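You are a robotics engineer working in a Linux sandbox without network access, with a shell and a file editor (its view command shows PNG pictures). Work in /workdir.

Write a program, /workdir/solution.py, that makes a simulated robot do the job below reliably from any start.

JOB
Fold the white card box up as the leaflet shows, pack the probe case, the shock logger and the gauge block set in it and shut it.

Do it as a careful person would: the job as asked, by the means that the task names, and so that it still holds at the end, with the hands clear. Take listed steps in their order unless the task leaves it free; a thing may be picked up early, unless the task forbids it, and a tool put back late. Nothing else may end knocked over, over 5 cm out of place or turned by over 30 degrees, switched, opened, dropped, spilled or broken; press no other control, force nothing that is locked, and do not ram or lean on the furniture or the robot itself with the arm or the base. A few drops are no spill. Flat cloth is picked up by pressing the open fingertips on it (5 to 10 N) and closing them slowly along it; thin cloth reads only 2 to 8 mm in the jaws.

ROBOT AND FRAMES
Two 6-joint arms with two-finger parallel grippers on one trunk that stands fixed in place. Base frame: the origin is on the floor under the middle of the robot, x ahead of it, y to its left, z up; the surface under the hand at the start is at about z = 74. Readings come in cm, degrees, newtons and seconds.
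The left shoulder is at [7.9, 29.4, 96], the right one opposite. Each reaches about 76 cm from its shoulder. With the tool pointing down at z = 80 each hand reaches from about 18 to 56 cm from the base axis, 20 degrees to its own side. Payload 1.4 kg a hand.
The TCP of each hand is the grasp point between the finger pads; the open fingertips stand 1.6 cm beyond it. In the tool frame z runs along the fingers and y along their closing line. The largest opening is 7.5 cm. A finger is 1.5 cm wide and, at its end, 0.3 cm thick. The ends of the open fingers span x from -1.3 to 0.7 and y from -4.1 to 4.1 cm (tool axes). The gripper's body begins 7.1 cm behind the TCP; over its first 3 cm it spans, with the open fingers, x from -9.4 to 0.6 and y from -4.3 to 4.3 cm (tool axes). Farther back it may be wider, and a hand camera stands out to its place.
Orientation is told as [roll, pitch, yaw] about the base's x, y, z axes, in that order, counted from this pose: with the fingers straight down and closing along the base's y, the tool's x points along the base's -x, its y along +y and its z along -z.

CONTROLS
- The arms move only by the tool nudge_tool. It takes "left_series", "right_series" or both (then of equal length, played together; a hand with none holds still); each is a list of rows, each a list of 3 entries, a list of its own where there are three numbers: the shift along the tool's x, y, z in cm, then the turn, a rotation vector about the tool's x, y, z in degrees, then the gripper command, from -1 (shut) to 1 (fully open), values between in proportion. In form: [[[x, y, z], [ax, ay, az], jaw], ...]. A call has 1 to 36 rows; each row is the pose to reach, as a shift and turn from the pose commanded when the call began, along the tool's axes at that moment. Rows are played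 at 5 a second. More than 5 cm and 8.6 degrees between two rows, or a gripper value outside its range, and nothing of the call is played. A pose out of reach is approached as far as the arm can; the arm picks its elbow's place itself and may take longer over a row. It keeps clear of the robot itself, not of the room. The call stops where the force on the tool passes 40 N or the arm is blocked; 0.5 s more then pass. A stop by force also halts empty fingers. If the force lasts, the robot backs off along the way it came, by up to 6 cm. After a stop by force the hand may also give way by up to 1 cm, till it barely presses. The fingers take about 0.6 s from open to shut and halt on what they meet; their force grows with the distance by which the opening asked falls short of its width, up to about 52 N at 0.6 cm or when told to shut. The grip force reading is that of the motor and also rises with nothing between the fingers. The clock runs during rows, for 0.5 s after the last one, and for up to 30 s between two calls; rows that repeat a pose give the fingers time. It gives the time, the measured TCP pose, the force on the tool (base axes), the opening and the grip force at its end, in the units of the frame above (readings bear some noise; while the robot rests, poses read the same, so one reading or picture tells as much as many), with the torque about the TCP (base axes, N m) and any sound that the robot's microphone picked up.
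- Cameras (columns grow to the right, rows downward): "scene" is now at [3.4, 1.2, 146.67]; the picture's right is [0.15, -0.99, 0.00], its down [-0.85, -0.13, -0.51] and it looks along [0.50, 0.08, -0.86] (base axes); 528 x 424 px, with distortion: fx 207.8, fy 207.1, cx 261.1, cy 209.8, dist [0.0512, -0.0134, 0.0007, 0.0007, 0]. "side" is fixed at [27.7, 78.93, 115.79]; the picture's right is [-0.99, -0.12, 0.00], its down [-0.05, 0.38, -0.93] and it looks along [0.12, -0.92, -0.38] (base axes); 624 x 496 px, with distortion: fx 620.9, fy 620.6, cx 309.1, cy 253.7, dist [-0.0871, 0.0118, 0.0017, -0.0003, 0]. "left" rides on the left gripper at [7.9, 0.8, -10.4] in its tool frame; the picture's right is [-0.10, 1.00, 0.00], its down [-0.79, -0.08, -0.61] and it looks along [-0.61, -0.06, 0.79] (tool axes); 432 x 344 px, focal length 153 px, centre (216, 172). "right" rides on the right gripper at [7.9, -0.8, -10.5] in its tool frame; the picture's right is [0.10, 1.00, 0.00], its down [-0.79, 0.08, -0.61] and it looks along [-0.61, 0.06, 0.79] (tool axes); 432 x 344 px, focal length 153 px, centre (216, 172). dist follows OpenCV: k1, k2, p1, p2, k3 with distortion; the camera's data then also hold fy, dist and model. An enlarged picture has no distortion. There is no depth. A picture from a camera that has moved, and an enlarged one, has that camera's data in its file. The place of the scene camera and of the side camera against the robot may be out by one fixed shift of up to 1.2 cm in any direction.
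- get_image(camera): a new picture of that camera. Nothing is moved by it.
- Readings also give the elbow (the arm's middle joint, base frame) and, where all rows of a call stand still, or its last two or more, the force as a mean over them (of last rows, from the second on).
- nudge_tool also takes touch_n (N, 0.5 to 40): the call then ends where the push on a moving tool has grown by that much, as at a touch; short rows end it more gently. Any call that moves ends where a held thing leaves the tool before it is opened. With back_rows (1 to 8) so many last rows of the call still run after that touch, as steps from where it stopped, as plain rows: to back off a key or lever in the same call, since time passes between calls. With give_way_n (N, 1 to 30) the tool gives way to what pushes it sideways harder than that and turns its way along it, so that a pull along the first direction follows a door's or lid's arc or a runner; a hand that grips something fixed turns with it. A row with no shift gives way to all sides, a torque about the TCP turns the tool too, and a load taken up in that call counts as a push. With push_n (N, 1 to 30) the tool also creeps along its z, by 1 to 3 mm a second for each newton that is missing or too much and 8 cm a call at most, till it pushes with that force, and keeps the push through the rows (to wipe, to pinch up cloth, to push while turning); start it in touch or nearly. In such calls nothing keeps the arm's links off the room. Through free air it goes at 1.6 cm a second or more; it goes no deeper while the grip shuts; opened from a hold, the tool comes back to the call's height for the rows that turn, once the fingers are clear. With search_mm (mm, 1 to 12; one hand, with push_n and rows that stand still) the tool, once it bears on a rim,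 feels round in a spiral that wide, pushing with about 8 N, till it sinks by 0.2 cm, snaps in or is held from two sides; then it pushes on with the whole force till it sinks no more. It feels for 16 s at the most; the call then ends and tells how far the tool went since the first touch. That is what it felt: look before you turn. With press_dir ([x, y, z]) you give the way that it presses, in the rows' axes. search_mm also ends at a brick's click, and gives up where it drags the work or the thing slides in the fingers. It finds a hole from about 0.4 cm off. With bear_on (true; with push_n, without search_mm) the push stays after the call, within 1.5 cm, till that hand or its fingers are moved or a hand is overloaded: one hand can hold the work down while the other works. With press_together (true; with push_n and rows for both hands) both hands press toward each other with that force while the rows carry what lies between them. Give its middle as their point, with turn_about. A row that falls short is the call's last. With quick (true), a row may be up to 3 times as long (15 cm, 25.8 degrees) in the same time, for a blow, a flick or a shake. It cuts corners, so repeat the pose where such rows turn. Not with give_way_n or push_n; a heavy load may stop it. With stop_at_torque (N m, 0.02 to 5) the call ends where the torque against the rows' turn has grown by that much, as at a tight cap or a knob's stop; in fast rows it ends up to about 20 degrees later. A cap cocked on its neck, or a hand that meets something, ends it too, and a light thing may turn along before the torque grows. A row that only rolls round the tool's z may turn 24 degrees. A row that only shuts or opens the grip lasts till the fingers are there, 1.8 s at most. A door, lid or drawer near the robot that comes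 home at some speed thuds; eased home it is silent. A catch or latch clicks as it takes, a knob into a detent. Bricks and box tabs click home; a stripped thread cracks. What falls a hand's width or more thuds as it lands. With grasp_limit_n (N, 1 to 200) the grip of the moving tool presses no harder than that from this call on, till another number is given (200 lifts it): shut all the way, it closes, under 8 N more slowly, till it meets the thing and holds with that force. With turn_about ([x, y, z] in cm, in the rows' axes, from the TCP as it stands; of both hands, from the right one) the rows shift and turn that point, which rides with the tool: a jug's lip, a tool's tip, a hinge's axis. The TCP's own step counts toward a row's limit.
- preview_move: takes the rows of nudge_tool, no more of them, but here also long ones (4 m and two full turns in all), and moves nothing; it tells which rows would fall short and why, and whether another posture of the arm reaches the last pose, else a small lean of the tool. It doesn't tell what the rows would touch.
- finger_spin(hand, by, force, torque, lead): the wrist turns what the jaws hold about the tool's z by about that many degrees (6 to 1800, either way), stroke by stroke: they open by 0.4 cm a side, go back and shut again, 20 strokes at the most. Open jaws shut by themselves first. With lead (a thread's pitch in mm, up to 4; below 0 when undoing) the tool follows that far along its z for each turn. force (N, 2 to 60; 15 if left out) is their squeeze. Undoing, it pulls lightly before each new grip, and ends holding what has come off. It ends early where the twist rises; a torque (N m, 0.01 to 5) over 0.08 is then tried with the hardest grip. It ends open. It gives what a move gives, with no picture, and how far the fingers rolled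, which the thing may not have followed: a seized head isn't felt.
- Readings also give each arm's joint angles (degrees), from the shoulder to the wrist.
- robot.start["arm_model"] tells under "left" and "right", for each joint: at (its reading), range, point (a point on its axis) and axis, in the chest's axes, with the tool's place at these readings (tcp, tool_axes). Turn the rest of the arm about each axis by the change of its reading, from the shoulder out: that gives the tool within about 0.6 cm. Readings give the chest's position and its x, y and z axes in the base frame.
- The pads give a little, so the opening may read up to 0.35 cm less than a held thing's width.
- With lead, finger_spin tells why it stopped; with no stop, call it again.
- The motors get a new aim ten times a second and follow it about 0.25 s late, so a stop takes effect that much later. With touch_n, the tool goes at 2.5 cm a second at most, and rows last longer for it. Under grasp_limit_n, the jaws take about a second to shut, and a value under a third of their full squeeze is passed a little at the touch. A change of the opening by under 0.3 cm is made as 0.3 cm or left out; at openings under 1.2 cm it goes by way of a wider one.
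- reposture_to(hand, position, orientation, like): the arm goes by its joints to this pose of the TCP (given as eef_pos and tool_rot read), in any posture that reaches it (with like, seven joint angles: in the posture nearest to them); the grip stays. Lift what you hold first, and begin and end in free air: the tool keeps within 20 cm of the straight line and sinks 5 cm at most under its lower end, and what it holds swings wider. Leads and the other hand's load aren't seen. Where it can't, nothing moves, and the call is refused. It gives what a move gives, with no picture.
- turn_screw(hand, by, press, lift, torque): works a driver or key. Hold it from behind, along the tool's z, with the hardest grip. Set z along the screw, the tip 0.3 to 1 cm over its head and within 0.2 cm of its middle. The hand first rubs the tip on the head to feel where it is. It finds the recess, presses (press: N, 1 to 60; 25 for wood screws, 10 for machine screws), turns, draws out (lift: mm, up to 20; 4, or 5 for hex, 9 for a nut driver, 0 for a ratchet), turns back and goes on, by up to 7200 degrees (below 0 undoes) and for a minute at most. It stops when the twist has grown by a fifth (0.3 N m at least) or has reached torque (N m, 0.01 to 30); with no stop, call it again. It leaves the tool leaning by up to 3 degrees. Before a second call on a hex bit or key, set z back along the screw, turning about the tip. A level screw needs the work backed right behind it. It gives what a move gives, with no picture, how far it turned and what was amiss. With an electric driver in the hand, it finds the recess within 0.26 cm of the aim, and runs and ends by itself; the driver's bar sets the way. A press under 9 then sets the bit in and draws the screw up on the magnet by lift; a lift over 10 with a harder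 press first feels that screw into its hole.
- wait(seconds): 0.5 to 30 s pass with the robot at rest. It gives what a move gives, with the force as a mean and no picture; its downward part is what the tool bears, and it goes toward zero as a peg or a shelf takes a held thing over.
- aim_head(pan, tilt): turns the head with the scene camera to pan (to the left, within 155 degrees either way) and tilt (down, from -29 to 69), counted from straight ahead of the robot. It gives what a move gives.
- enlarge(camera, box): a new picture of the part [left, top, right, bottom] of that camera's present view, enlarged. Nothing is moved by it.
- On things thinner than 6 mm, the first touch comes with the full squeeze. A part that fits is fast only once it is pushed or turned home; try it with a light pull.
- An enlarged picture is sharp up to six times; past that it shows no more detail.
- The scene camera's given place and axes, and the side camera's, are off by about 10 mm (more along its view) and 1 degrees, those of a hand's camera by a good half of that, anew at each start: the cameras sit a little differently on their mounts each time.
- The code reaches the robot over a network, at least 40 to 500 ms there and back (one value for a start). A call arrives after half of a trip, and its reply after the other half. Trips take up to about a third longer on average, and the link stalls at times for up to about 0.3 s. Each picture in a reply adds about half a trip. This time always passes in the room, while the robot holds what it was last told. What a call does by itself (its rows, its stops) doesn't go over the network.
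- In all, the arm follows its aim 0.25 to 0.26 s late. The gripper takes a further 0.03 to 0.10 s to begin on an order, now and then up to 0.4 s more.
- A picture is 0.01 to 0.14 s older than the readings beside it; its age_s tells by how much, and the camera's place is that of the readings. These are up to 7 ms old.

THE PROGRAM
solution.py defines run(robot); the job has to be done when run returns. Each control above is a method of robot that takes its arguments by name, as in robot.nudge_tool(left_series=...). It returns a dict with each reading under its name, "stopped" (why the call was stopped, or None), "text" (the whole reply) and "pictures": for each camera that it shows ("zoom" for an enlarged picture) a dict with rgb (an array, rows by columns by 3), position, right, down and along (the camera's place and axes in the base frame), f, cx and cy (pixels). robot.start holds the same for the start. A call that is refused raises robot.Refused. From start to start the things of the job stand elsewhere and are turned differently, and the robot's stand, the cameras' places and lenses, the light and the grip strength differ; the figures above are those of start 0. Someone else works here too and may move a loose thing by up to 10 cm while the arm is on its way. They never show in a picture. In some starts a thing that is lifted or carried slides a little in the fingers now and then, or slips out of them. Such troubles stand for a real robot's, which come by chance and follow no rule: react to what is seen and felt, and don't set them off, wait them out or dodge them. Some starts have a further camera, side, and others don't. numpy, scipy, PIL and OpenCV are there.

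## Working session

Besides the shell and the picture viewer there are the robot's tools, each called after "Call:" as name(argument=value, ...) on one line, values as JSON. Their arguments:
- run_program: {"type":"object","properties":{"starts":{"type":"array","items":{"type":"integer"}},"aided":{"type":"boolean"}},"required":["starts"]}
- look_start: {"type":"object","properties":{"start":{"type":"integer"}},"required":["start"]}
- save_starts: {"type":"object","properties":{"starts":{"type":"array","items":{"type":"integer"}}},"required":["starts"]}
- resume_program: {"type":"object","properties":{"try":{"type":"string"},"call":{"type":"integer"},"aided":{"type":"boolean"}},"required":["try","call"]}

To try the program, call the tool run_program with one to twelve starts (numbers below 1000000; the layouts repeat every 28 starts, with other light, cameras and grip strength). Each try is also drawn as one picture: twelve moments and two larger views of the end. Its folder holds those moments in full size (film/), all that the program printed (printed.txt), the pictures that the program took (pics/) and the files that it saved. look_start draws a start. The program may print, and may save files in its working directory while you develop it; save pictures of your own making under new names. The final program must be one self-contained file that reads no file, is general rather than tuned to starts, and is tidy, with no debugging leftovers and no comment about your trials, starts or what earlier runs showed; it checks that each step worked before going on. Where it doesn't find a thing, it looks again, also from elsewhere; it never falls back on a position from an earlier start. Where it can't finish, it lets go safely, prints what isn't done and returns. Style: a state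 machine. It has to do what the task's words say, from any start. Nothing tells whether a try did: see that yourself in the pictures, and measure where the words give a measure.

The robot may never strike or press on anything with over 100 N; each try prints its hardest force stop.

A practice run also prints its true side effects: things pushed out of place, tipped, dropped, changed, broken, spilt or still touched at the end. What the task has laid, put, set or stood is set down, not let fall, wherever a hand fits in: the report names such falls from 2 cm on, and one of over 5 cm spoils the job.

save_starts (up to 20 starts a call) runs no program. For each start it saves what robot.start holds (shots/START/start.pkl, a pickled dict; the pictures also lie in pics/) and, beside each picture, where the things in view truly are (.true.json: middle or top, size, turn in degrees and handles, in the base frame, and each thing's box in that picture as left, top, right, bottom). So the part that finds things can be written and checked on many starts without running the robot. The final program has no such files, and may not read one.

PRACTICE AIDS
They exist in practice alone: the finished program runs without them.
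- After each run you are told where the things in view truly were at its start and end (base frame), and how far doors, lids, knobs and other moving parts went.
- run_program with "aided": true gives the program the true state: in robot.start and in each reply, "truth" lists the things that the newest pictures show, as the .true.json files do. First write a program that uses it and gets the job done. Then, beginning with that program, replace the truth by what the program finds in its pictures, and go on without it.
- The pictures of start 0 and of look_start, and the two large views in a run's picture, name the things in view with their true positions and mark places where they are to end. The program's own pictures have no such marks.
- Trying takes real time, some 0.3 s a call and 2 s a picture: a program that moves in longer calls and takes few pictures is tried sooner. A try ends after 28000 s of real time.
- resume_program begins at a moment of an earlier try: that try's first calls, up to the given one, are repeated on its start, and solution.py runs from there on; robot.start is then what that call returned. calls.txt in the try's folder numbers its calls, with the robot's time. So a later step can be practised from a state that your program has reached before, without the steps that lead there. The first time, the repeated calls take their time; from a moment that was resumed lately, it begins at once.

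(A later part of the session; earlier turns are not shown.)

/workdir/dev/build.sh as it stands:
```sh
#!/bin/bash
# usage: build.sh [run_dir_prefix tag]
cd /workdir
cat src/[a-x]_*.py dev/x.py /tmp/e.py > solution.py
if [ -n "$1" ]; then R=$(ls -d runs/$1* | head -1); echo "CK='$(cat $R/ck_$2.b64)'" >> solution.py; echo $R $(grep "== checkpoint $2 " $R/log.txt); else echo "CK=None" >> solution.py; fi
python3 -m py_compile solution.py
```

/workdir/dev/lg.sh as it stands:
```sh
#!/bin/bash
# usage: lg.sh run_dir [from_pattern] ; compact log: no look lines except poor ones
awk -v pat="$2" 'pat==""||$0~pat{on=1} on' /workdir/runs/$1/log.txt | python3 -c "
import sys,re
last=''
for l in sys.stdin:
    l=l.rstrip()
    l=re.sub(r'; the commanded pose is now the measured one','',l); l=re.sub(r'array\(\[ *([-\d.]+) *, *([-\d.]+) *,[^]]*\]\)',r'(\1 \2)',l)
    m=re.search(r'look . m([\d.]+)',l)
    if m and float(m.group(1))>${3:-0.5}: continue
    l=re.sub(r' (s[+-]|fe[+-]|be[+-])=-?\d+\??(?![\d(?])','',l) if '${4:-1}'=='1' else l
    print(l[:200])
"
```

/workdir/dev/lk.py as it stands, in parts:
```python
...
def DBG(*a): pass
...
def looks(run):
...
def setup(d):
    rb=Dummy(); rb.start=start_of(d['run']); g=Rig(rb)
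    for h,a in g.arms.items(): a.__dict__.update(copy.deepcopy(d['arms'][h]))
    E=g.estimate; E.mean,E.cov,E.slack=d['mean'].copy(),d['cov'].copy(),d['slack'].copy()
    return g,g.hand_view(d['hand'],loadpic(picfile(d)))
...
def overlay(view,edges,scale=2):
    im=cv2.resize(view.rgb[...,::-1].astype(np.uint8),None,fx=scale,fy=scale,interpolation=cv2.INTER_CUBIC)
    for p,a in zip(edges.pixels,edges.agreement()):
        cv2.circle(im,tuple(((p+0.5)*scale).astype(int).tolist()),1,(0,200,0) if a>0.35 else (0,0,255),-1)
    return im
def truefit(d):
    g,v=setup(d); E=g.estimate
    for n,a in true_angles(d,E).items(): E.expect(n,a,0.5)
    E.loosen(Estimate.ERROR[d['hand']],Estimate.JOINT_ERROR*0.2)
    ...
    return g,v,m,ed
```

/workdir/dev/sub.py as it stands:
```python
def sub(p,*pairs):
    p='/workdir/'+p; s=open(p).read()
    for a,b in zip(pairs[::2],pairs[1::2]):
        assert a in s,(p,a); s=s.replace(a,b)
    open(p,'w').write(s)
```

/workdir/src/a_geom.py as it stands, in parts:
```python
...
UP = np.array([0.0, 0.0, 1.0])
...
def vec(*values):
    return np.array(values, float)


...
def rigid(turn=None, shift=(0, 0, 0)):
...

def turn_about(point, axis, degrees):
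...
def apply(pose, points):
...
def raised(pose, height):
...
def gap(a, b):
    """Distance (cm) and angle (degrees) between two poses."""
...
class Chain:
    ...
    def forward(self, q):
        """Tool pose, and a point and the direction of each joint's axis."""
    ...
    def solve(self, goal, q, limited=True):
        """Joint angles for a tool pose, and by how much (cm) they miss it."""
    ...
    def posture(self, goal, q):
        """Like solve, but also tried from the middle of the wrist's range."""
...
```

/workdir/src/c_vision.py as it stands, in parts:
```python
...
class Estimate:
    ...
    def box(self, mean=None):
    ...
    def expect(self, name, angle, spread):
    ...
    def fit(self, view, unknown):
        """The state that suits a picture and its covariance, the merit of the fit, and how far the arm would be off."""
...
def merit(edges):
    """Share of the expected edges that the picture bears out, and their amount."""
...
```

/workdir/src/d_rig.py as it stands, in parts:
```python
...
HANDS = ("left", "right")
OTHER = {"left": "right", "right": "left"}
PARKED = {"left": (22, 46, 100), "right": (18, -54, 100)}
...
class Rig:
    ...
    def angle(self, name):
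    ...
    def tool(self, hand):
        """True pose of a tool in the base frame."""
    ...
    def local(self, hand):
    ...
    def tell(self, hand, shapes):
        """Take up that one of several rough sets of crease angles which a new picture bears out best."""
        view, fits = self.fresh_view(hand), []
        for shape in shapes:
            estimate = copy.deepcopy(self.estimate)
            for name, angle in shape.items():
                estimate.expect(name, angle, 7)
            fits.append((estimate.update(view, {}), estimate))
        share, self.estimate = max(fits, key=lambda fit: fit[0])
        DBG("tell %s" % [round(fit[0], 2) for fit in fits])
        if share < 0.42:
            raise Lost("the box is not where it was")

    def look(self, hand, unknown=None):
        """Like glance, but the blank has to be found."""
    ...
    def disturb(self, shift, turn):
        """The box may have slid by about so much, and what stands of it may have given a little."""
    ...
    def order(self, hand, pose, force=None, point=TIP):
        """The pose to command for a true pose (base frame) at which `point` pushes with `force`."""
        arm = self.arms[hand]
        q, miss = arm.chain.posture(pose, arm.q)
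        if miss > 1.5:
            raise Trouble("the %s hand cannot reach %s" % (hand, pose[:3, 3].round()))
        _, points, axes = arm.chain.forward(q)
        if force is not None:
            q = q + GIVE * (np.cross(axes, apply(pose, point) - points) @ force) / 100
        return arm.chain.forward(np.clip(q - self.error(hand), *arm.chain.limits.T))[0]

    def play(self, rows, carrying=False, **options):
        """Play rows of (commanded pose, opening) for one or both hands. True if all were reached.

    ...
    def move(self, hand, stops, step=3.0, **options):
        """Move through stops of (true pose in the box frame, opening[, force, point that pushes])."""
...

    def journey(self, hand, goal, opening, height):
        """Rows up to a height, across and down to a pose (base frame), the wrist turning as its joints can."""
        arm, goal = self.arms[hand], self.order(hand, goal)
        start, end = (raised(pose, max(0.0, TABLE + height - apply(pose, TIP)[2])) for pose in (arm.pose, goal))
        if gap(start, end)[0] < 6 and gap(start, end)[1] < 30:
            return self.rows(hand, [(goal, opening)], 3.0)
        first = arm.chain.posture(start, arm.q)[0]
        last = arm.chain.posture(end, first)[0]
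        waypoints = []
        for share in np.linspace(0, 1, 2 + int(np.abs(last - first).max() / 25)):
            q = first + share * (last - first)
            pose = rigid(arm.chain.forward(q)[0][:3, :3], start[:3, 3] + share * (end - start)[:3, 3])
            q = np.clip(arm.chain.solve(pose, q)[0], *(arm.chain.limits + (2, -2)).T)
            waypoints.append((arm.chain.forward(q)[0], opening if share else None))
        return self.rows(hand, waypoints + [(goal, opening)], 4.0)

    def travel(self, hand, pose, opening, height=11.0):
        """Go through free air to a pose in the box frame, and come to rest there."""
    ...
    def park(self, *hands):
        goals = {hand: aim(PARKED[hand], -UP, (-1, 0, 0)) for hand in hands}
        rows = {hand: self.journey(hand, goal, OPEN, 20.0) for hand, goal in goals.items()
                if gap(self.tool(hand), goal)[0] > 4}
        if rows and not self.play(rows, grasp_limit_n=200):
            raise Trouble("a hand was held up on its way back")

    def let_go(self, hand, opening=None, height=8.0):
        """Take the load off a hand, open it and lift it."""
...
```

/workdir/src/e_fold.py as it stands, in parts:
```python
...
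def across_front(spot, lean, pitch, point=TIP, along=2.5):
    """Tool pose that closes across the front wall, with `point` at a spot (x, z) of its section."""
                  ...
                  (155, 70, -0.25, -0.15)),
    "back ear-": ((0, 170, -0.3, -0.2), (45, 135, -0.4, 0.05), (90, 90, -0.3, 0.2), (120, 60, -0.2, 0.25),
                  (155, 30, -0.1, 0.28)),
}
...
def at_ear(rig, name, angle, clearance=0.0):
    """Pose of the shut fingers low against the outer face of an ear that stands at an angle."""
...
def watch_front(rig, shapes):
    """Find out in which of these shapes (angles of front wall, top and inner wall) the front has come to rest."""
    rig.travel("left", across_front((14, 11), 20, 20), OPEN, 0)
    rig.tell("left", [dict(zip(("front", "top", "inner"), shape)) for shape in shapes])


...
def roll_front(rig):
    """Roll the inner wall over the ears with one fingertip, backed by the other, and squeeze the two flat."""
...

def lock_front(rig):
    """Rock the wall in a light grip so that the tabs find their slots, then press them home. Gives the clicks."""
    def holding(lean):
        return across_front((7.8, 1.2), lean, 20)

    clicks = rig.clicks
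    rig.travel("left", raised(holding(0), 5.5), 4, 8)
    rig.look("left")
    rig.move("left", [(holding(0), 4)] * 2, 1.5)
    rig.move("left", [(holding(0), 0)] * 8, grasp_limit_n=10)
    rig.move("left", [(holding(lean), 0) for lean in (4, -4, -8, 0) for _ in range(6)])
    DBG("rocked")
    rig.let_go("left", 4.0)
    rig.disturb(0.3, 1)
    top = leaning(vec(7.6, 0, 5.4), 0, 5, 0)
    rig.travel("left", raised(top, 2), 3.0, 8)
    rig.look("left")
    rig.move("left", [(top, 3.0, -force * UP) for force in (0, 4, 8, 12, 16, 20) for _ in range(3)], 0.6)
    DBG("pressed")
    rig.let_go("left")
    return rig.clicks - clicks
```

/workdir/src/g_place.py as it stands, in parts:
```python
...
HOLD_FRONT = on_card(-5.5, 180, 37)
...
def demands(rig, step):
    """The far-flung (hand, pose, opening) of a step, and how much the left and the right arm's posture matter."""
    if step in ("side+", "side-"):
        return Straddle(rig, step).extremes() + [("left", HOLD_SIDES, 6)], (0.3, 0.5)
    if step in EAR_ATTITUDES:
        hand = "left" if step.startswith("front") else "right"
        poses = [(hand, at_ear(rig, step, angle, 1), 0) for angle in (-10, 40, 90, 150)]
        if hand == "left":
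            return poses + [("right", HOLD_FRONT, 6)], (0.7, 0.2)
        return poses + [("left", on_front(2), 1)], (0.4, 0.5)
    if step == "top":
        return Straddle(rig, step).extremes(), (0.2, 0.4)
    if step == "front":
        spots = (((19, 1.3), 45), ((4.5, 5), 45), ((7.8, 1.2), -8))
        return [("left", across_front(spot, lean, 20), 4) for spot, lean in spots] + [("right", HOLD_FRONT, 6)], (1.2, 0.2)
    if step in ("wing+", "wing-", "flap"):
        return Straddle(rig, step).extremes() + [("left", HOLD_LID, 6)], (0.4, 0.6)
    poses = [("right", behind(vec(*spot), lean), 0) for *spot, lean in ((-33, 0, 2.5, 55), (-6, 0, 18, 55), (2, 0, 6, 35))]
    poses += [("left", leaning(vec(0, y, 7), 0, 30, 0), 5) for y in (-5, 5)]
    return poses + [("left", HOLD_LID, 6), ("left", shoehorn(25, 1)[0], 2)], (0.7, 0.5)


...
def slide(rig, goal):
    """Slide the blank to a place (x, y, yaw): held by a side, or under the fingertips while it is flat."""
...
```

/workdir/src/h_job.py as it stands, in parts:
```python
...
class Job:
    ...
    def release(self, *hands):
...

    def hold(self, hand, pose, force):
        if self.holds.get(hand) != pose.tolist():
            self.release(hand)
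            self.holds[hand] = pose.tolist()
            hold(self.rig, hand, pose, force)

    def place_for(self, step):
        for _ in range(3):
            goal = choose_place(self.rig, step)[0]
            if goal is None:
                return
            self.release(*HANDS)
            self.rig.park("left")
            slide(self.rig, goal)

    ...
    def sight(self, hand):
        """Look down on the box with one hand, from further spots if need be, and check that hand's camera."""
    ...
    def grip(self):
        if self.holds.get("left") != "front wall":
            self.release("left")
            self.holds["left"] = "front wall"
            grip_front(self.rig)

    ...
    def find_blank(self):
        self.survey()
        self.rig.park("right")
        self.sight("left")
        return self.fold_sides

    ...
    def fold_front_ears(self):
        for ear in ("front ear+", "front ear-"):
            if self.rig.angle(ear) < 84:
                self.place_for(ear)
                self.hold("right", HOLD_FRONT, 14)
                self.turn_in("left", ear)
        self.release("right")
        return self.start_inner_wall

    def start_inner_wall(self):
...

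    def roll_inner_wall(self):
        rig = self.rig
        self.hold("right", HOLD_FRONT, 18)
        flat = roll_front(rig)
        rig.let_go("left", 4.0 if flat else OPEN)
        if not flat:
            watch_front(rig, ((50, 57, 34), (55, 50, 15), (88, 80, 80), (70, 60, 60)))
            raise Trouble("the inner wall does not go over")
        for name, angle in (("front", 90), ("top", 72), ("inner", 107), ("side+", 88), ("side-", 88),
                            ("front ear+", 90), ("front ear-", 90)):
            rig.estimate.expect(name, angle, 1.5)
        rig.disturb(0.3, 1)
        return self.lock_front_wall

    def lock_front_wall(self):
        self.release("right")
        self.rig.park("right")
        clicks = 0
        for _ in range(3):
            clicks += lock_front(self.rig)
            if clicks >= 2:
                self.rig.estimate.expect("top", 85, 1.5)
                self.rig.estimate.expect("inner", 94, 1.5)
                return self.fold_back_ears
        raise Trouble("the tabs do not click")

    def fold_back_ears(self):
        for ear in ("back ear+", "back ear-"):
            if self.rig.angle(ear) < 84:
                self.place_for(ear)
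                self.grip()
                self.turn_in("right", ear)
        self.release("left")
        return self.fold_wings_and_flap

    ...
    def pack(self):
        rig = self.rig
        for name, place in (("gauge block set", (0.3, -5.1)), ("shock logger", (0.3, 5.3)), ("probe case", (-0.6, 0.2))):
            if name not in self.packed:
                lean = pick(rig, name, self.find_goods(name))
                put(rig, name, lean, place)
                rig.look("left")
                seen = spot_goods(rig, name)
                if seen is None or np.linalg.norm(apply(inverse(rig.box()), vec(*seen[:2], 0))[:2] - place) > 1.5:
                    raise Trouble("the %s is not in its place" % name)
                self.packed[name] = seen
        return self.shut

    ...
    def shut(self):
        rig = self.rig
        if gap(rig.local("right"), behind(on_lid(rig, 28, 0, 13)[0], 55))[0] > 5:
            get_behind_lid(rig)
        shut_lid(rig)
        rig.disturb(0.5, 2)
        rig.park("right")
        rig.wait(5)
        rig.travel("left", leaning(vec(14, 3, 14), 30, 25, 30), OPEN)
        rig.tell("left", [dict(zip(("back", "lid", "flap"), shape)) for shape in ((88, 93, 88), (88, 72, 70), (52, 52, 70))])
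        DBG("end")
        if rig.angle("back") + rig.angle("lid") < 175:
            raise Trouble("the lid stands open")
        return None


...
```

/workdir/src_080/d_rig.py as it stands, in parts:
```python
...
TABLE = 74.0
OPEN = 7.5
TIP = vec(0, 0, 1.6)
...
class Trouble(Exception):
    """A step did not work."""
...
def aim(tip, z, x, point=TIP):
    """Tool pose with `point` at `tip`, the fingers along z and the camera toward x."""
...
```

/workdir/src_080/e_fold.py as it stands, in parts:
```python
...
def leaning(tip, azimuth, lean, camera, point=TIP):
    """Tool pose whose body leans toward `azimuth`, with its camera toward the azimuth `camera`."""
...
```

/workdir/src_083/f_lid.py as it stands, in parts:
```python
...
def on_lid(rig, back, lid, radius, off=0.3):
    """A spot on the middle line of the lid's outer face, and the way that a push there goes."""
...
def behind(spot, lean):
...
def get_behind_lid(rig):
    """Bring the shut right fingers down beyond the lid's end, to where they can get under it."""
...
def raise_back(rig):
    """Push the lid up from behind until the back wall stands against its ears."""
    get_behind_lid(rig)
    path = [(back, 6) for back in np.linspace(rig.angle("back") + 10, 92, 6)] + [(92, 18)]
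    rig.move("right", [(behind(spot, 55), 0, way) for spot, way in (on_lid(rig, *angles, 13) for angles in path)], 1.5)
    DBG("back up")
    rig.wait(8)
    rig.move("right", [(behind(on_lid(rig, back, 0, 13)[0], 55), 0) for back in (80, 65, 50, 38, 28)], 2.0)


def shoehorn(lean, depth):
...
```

```bash
cd /workdir; dev/lg.sh 084_start16 "checkpoint raise_front" 0.6 | cut -c1-170 | grep -v "roll [1-9][0-4]\?[0-9]:"; echo; dev/lg.sh 084_start18 "roll 160" 0.6 | cut -c1-190
```

```text
== checkpoint raise_front_wall call 188 t 479 real 715
479 #188 place front: [ 35.6 -17.7  83.8] 10.1 -> [ 38. -18.  84.] 5.8
495 #194 place front: [ 37.9 -18.2  83.8] 6.0 -> [ 38. -18.  84.] 5.8
526 #210 lifted: l [4.4 2.2 6.1] [4.4 2.2 6.1] w0.0 g39 F[-2  0  5] r [-5.   3.   0.7] [-5.  -3.   0.6] w6.0 g0 F[-2  1 22]  F=88(0) T=74(32) I=12(0) fe+=92(97)
533 #215 tell [np.float64(0.49), np.float64(0.48), np.float64(0.27)]: l [18.   2.2  9.8] [11.   2.2 12.4] w7.5 g0 F[ 1  0 -1] r [-5.   3.   0.7] [-5.  -3.   0.6] w6.0 g0 
   told box 37.8 -18.8 y83 t0 (+0.1 +0.5 +0)| F=49 T=40 I=4 fe+=92(97)
== checkpoint roll_inner_wall call 215 t 533 real 795
   >> #230 stopped in row 4 (left hand): the held thing left the tool
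   >> #233 stopped in row 5 (left hand): the held thing left the tool
566 #235 roll 160: l [7.7 2.5 2.1] [5.5 2.5 2.6] w2.3 g4 F[1 1 3] r [-5.1  3.1  0.6] [-5.1 -3.   0.6] w6.0 g0 F[-1 -1 24]  F=89(48) T=97(40) I=58(4) fe+=90(97)
570 #237 squeezed: l [7.6 2.5 2.3] [5.7 2.5 2.5] w1.9 g53 F[ 2 -2  2] r [-5.1  3.   0.7] [-5.1 -3.   0.6] w6.0 g0 F[-1 -1 23]  F=89(48) T=92(40) I=69(4) fe+=90(97)
578 #239 rocked hard: l [7.7 2.4 2.4] [6.8 2.4 2.4] w0.8 g55 F[4 4 2] r [-5.1  3.   0.7] [-5.1 -3.   0.6] w6.0 g0 F[-1  0 23]  F=90(48) T=71(40) I=109(4) fe+=90(97)
== checkpoint lock_front_wall call 240 t 581 real 859
603 #248 rocked: l [8.1 2.5 1.2] [7.3 2.5 1.2] w0.9 g26 F[-3 -2  1]  F=90 T=68(72) I=112(107)
606 #250 TROUBLE the left hand cannot reach [ 39. -11.  83.]: l [8.1 2.5 8.3] [4.  2.5 8.2] w4.0 g4 F[ 1  1 -2]  F=84(89) T=62(72) I=75(107)
   >> #251 heard: thud
613 #254 survey [ 39.6 -12.8  86. ] 0.74
629 #264 survey [ 39.6 -12.8  86. ] 0.74
645 #274 survey [ 39.6 -12.8  86. ] 0.74
real 936 t 660

512 #217 roll 160: l [7.9 2.1 1.8] [5.9 2.1 2.2] w2.0 g39 F[4 2 4] r [-5.5  2.6  0.6] [-5.5 -3.4  0.5] w6.0 g0 F[-2  0 22]  F=89(54) T=94(41) I=66(5) fe-=90(95)
516 #219 squeezed: l [7.9 2.1 2.1] [7.  2.1 2.1] w0.8 g40 F[ 2 -1  0] r [-5.5  2.6  0.6] [-5.5 -3.4  0.5] w6.0 g0 F[-2  1 22]  F=90(54) T=70(41) I=110(5) fe-=90(95)
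== checkpoint lock_front_wall call 220 t 519 real 764
541 #228 rocked: l [8.2 2.1 1.1] [7.4 2.1 1.1] w0.9 g24 F[-2 -1  0]  F=90 T=73 I=107
   >> #232 heard: click, click
555 #233 pressed: l [ 7.8 -1.5  5.1] [7.7 1.5 5.1] w3.0 g0 F[-1 -1 20]  F=89 T=85(72) I=94(107)
== checkpoint fold_back_ears call 234 t 558 real 805
558 #234 place back ear+: [ 39.6 -13.2  90.3] 2.5 -> [ 41. -11.  90.] 1.0
578 #241 back ear+: l [ 8.4 -0.2  2. ] [ 7.5 -0.2  2. ] w0.9 g54 F[-1 -1  7] r [-3.6  6.   1. ] [-3.6  6.   1. ] w0.0 g40 F[-1 -1  0]  F=90 T=86 I=95 be+=154(-15)
595 #244 place back ear-: [ 40.2 -13.1  90.4] 1.6 -> [ 40. -11.  90.] 0.4
595 #245 TROUBLE the right hand cannot reach [ 54. -24.  83.]: l [ 8.4 -0.2  2. ] [ 7.5 -0.2  2. ] w0.9 g54 F[-1  0  8] r [-9.   4.6  8.1] [-9.   4.6  8.1] w0.0 g41 F[0 0 0]  F=90 T=86 I=95
605 #250 survey [ 40.4 -13.6  89. ] 0.90
== again fold_back_ears
613 #257 place back ear-: [ 40.4 -12.8  90.1] 1.3 -> [ 40. -11.  90.] 0.4
   >> #258 left hand out of reach, approached as far as the arm can: row 15 (row 15: the arm would meet the other arm; short by 3.0 cm and 2.0 degrees)
620 #259 TROUBLE the left hand was held up on its way: l [19.8  2.5 13.6] [15.3  2.4 13.3] w4.5 g0 F[0 2 0] r [ 6.   0.8 10.1] [-0.5 -2.9 10.1] w7.5 g0 F[-1  1  0]  F=89 T=85 I=94
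   >> #260 left hand out of reach, approached as far as the arm can: row 1 (row 1: the arm would meet the other arm; short by 2.4 cm and 0.0 degrees)
real 887 t 621
```

```bash
cd /workdir; cat > /tmp/t.py <<'E'
exec(open('/workdir/dev/lk.py').read())
np.set_printoptions(precision=1,suppress=True)
L=looks('084_start0'); d=[d for d in L if d['n']<=250][-1]; g,v=setup(d); ch=g.arms['right'].chain; print(g.arms['right'].q,g.angle('back ear-'))
for a in (-25,-10,0,20,45,90,120,155):
  for up in (6,0):
    p=g.box()@raised(at_ear(g,'back ear-',a,1.2),up); print(a,up,p[:3,3],*ch.solve(p,g.arms['right'].q),*ch.solve(p,np.r_[ch.zero[:3],45,90,0]))
E
python3 /tmp/t.py
```

```text
[  5.4  19.2 118.1  39.1  77.   22.4] -24.765552753938753
-25 6 [ 52.8 -23.3  82.9] [  6.9  74.9  19.3  88.   72.3 -72.1] 3.7071990628681917 [  6.9  74.9  19.3  88.   72.3 -72.1] 3.707207501316095
-25 0 [ 52.8 -23.3  76.9] [  6.9  73.5  36.3  79.3  72.3 -72.1] 0.00524434053064433 [  6.9  73.4  36.3  79.3  72.3 -72.1] 0.0061098818790790935
-10 6 [ 51.7 -24.   82.9] [  6.2  65.9  37.7  85.6  72.4 -72.9] 0.00356376763557501 [  6.2  65.9  37.7  85.6  72.4 -72.9] 0.003025740848563967
-10 0 [ 51.7 -24.   76.9] [  6.2  68.5  46.3  74.5  72.4 -72.9] 0.000806876526844374 [  6.2  68.5  46.3  74.5  72.4 -72.9] 0.0009818851824484301
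0 6 [ 51.  -24.4  82.8] [  5.8  62.3  44.7  82.3  72.5 -73.2] 0.0009107087414501703 [  5.8  62.3  44.7  82.3  72.5 -73.2] 0.0007469903292544623
0 0 [ 51.  -24.4  76.8] [  5.8  65.7  51.9  71.8  72.5 -73.2] 0.0002704439218791352 [  5.8  65.7  51.9  71.8  72.5 -73.2] 0.00035913471724815805
20 6 [ 49.3 -24.9  82.8] [  4.2  51.5  64.7  67.1  70.7 -58.5] 0.0006159035242267915 [  4.2  51.5  64.7  67.1  70.7 -58.5] 0.0003925885090559391
20 0 [ 49.3 -24.9  76.8] [  4.2  56.4  69.9  57.2  70.7 -58.5] 0.00034024276816516276 [  4.2  56.4  69.9  57.2  70.7 -58.5] 0.0004022818432746232
45 6 [ 47.1 -24.7  82.7] [  2.5  41.3  83.4  51.2  68.4 -39. ] 0.0011274853954579439 [  2.5  41.3  83.4  51.2  68.4 -39. ] 0.0056306741365007825
45 0 [ 47.1 -24.7  76.7] [  2.5  47.4  87.6  40.9  68.4 -39. ] 0.0010665475225241589 [  2.5  47.3  87.7  40.9  68.4 -39. ] 0.00867664322439966
90 6 [ 44.4 -22.1  82.7] [  4.4  31.6 100.8  34.8  74.7   8.3] 0.0052950918159383265 [  4.4  31.7 100.8  34.8  74.7   8.3] 0.0009869068485199681
90 0 [ 44.4 -22.1  76.7] [  4.4  39.  104.6  23.7  74.7   8.3] 0.00011594249439974266 [  4.4  39.  104.6  23.7  74.7   8.3] 0.0028873466085801536
120 6 [ 44.  -19.5  82.7] [  7.7  28.2 106.8  29.5  81.2  40.5] 1.7970753316363816e-05 [  7.7  28.2 106.8  29.5  81.2  40.5] 0.00043272047911717496
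120 0 [ 44.  -19.5  76.7] [  7.7  36.1 110.6  17.9  81.2  40.5] 7.109975376421923e-05 [  7.7  36.1 110.6  17.9  81.2  40.5] 0.0011497942768696036
155 6 [ 45.1 -16.5  82.8] [ 12.5  27.3 108.6  27.6  88.2  73.9] 0.00011625493142535133 [ 12.5  27.3 108.6  27.6  88.2  73.9] 4.9588282663097274e-05
155 0 [ 45.1 -16.5  76.8] [ 12.5  35.4 112.3  15.9  88.2  73.9] 0.00013977215837942617 [ 12.5  35.4 112.3  15.9  88.2  73.9] 8.751282649729432e-05
```

```bash
cd /workdir; python3 - <<'E'
exec(open('/workdir/dev/sub.py').read())
sub('src/d_rig.py','''        """The pose to command for a true pose (base frame) at which `point` pushes with `force`."""
        arm = self.arms[hand]
        q, miss = arm.chain.posture(pose, arm.q)
        if miss > 1.5:
            raise Trouble("the %s hand cannot reach %s" % (hand, pose[:3, 3].round()))
        _, points, axes = arm.chain.forward(q)
''','''        """The pose to command for a true pose (base frame) at which `point` pushes with `force`.

        At the end of its reach the hand leans a little."""
        arm, tip = self.arms[hand], apply(pose, TIP)
        for lean in (0, 4, -4, 8, -8, 14, -14):
            q, miss = arm.chain.posture(turn_about(tip, np.cross(UP, arm.chain.points[0] - tip), lean) @ pose, arm.q)
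            if miss < 0.5:
                break
        else:
            raise Trouble("the %s hand cannot reach %s" % (hand, tip.round()))
        pose, points, axes = arm.chain.forward(q)
''','''    def journey(self, hand, goal, opening, height):
        """Rows up to a height, across and down to a pose (base frame), the wrist turning as its joints can."""
        arm, goal = self.arms[hand], self.order(hand, goal)
        start, end = (raised(pose, max(0.0, TABLE + height - apply(pose, TIP)[2])) for pose in (arm.pose, goal))
''','''    def journey(self, hand, goal, opening, height, aside=(0, 0, 0)):
        """Rows up to a height, across and down to a pose (base frame), the wrist turning as its joints can."""
        arm, goal = self.arms[hand], self.order(hand, goal)
        start, end = (raised(pose, max(0.0, TABLE + height - apply(pose, TIP)[2]))
                      for pose in (rigid(None, aside) @ arm.pose, goal))
''','''        goals = {hand: aim(PARKED[hand], -UP, (-1, 0, 0)) for hand in hands}
        rows = {hand: self.journey(hand, goal, OPEN, 20.0) for hand, goal in goals.items()
                if gap(self.tool(hand), goal)[0] > 4}
''','''        """Take lifted hands away from each other and out to their sides."""
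        goals = {hand: aim(PARKED[hand], -UP, (-1, 0, 0)) for hand in hands}
        rows = {hand: self.journey(hand, goal, OPEN, 13.0, (0, 7 * np.sign(goal[1, 3]), 0))
                for hand, goal in goals.items() if gap(self.tool(hand), goal)[0] > 4}
''')
sub('src/e_fold.py','''    "back ear-": ((0, 170, -0.3, -0.2),''','''    "back ear-": ((-25, 175, -0.25, 0.0), (0, 170, -0.3, -0.15),''',
'''(45, 135, -0.4, 0.05), (90, 90, -0.3, 0.2), (120, 60, -0.2, 0.25),
                  (155,''','''(45, 135, -0.4, 0.05), (90, 90, -0.3, 0.2),
                  (120, 60, -0.2, 0.25), (155,''')
s=open('src/e_fold.py').read(); i=s.index('def lock_front(rig):')
s=s[:i]+'''def seat_tabs(rig):
    """From the squeeze: keep the inner wall against the ears with one pad, and draw it down until its tabs click."""
    held, shut = rig.local("left"), rig.arms["left"].opening
    loose = rigid(None, (0.5, 0, 0)) @ held
    for outward in (5, 8, 3):
        rig.move("left", [(held, 0, vec(outward, 0, 0))] * 3 + [(loose, shut + 1, vec(outward, 0, 0))] * 4, 0.8)
        DBG("loose")
        rig.move("left", [(loose, shut + 1, vec(outward, 0, -down)) for down in (4, 8, 12) for _ in range(3)], 0.8)
        DBG("drawn")
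        if rig.clicks >= 2:
            return True
        rig.move("left", [(loose, shut + 1)] * 2 + [(held, 0)] * 5, 0.8)
    return False


def regrip_front(rig):
    low = across_front((7.8, 1.8), 0, 20)
    rig.travel("left", raised(low, 5.5), 4, 8)
    rig.look("left")
    rig.move("left", [(low, 4)] * 2 + [(low, 0)] * 5, 1.5)


def press_top(rig):
    """Press the top of the doubled wall down with both fingertips, to bring its tabs home."""
    top = leaning(vec(7.6, 0, 5.4), 0, 5, 0)
    rig.travel("left", raised(top, 2), 3.0, 8)
    rig.look("left")
    rig.move("left", [(top, 3.0, -force * UP) for force in (0, 4, 8, 12, 16, 20) for _ in range(3)], 0.6)
    DBG("pressed")
    rig.let_go("left")
'''
open('src/e_fold.py','w').write(s)
s=open('src/h_job.py').read(); i=s.index('    def roll_inner_wall(self):'); j=s.index('    def fold_back_ears(self):')
s=s[:i]+'''    def roll_inner_wall(self):
        rig = self.rig
        self.hold("right", HOLD_FRONT, 18)
        if rig.angle("inner") > 90:
            regrip_front(rig)
        locked = (rig.angle("inner") > 90 or roll_front(rig)) and seat_tabs(rig)
        rig.let_go("left", 4.0 if locked else OPEN)
        rig.disturb(0.3, 1)
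        if not locked:
            watch_front(rig, ((50, 57, 34), (50, 53, 65), (84, 62, 75), (90, 72, 105)))
            if rig.angle("inner") <= 90:
                raise Trouble("the inner wall does not stay down")
            self.release("right")
            rig.park("right")
            press_top(rig)
        if rig.clicks < 2:
            raise Trouble("the tabs do not click")
        for name, angle in (("front", 89.5), ("top", 85), ("inner", 94), ("side+", 89), ("side-", 89),
                            ("front ear+", 89.5), ("front ear-", 89.5)):
            rig.estimate.expect(name, angle, 0.5)
        self.release("right")
        return self.fold_back_ears

'''+s[j:]
open('src/h_job.py','w').write(s)
sub('src/h_job.py','''            self.release(hand)
            self.holds[hand] = pose.tolist()
''','''            self.free(hand)
            self.holds[hand] = pose.tolist()
''','''    def hold(self, hand, pose, force):
''','''    def free(self, hand):
        """Give one hand the whole box to itself."""
        self.release(*HANDS)
        self.rig.park(OTHER[hand])

    def hold(self, hand, pose, force):
''','''            self.release(*HANDS)
            self.rig.park("left")
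            slide(''','''            self.free("right")
            slide(''','''            self.release("left")
            self.holds["left"] = "front wall"''','''            self.free("left")
            self.holds["left"] = "front wall"''','''        self.rig.park("right")
        self.sight("left")''','''        self.free("left")
        self.sight("left")''','''        self.rig.park("left")
        self.place_for("top")''','''        self.free("right")
        self.place_for("top")''','''            self.release("right")
            rig.park("right")
            press_top''','''            self.free("left")
            press_top''','''        rig = self.rig
        for name, place in (("gauge''','''        rig = self.rig
        self.free("left")
        for name, place in (("gauge''','''        if gap(rig.local("right"), behind(on_lid(rig, 28, 0, 13)[0], 55))[0] > 5:
            get_behind_lid(rig)
''','''        get_behind_lid(rig)
''','("probe case", (-0.6, 0.2))','("probe case", (-0.3, 0.2))')
sub('src/f_lid.py','''for back in (80, 65, 50, 38, 28)], 2.0)
''','''for back in (80, 65, 50, 38, 28)]
             + [(behind(vec(-33, 0, 11), 45), 0)], 2.0)
''')
sub('src/g_place.py','''at_ear(rig, step, angle, 1), 0) for angle in (-10, 40, 90, 150)]''','''at_ear(rig, step, angle, 1), 0) for angle in (-20, 40, 90, 150)]''')
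sub('src/d_rig.py','DBG("tell %s" % [round(fit[0], 2) for fit in fits])','DBG("tell %s" % np.round([fit[0] for fit in fits], 2))')
E
grep -n "lock_front\|lock_front_wall" src/*.py
cat > /tmp/t.py <<'E'
exec(open('/workdir/dev/lk.py').read())
np.set_printoptions(precision=2,suppress=True)
ims=[]
for run,n in (('084_start16',215),('084_start0',192)):
    L=looks(run); d=[d for d in L if d['n']<=n][-1]; g,v,m,ed=truefit(d); print(d['n'],merit(ed)); ims.append(overlay(v,ed))
cv2.imwrite('/tmp/a.png',np.hstack(ims))
E
python3 /tmp/t.py; grep -h "tell\|told" runs/084_*/log.txt | cut -c1-120
```

```text
214 (np.float64(0.49423494714758875), np.float64(77.9528069794178))
191 (np.float64(0.6623638953170636), np.float64(163.99961002679981))
473 #192 tell [np.float64(0.65), np.float64(0.56), np.float64(0.58)]: l [17.6  2.4  9.7] [10.6  2.3 12.3] w7.5 g0 F[3 1 
   told box 39.8 -11.3 y89 t0 (+0.5 -0.3 +1)| F=50 T=44 I=4 s+=89 fe+=90 be+=-14 s-=89 fe-=90(98) be-=-23
533 #215 tell [np.float64(0.49), np.float64(0.48), np.float64(0.27)]: l [18.   2.2  9.8] [11.   2.2 12.4] w7.5 g0 F[ 1  
   told box 37.8 -18.8 y83 t0 (+0.1 +0.5 +0)| F=49 T=40 I=4 s+=88 fe+=92(97) be+=-13 s-=88 fe-=90 be-=-20
480 #196 tell [np.float64(0.68), np.float64(0.57), np.float64(0.54)]: l [17.9  2.3  9.6] [10.9  2.2 12.1] w7.5 g0 F[1 2 
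   told box 39.4 -12.9 y90 t0 (+0.6 +0.1 +1)| F=50(54) T=45(41) I=3 s+=88 fe+=89 be+=-14 s-=90 fe-=90(95) be-=-30
```

View /tmp/a.png

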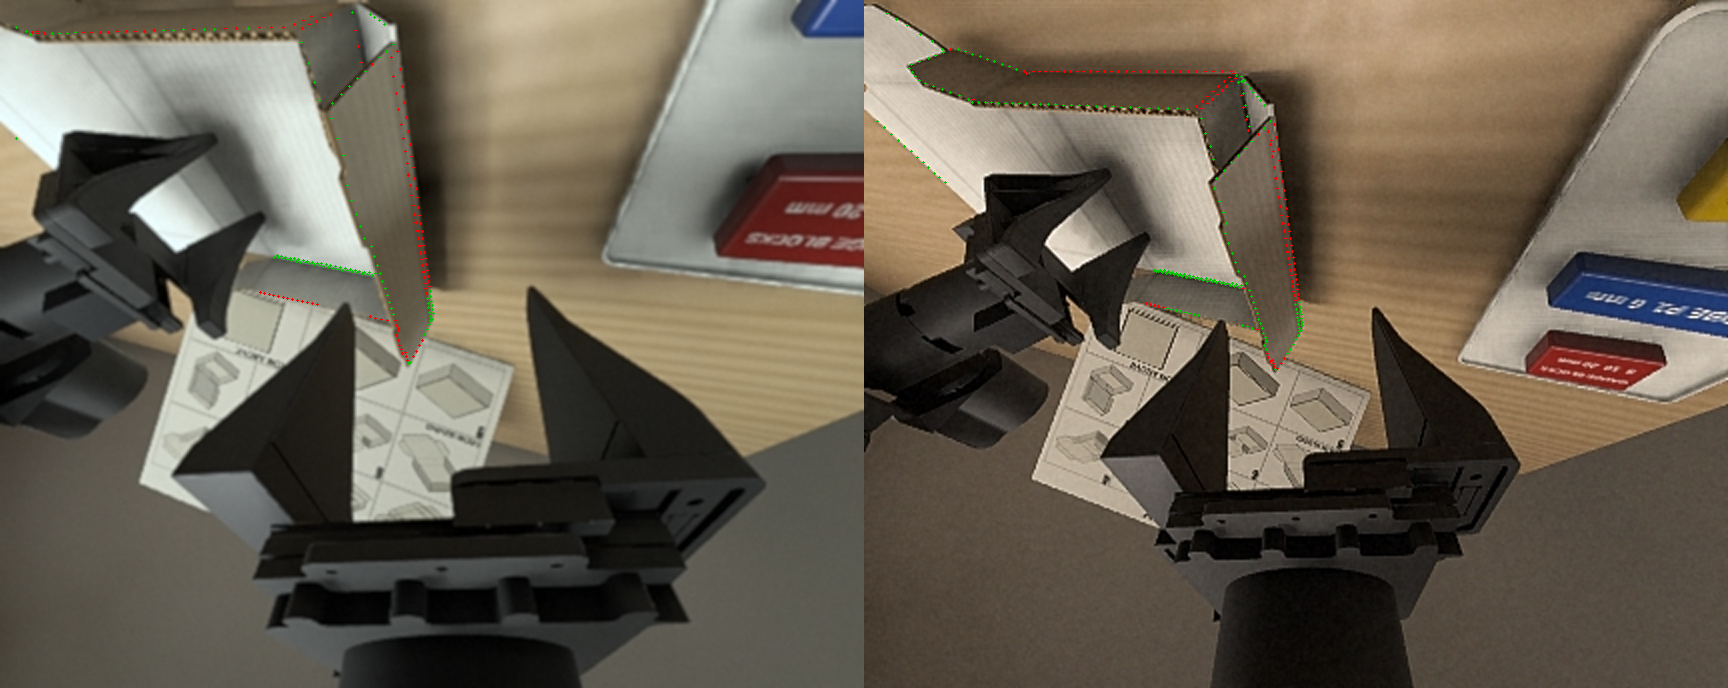

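```bash
cd /workdir; python3 - <<'E'
exec(open('/workdir/dev/sub.py').read())
sub('src/e_fold.py','across_front((14, 11), 20, 20), OPEN, 0)','across_front((17, 10), 38, 20), OPEN, 0)')
E
dev/build.sh
```

```text
(no output)
```

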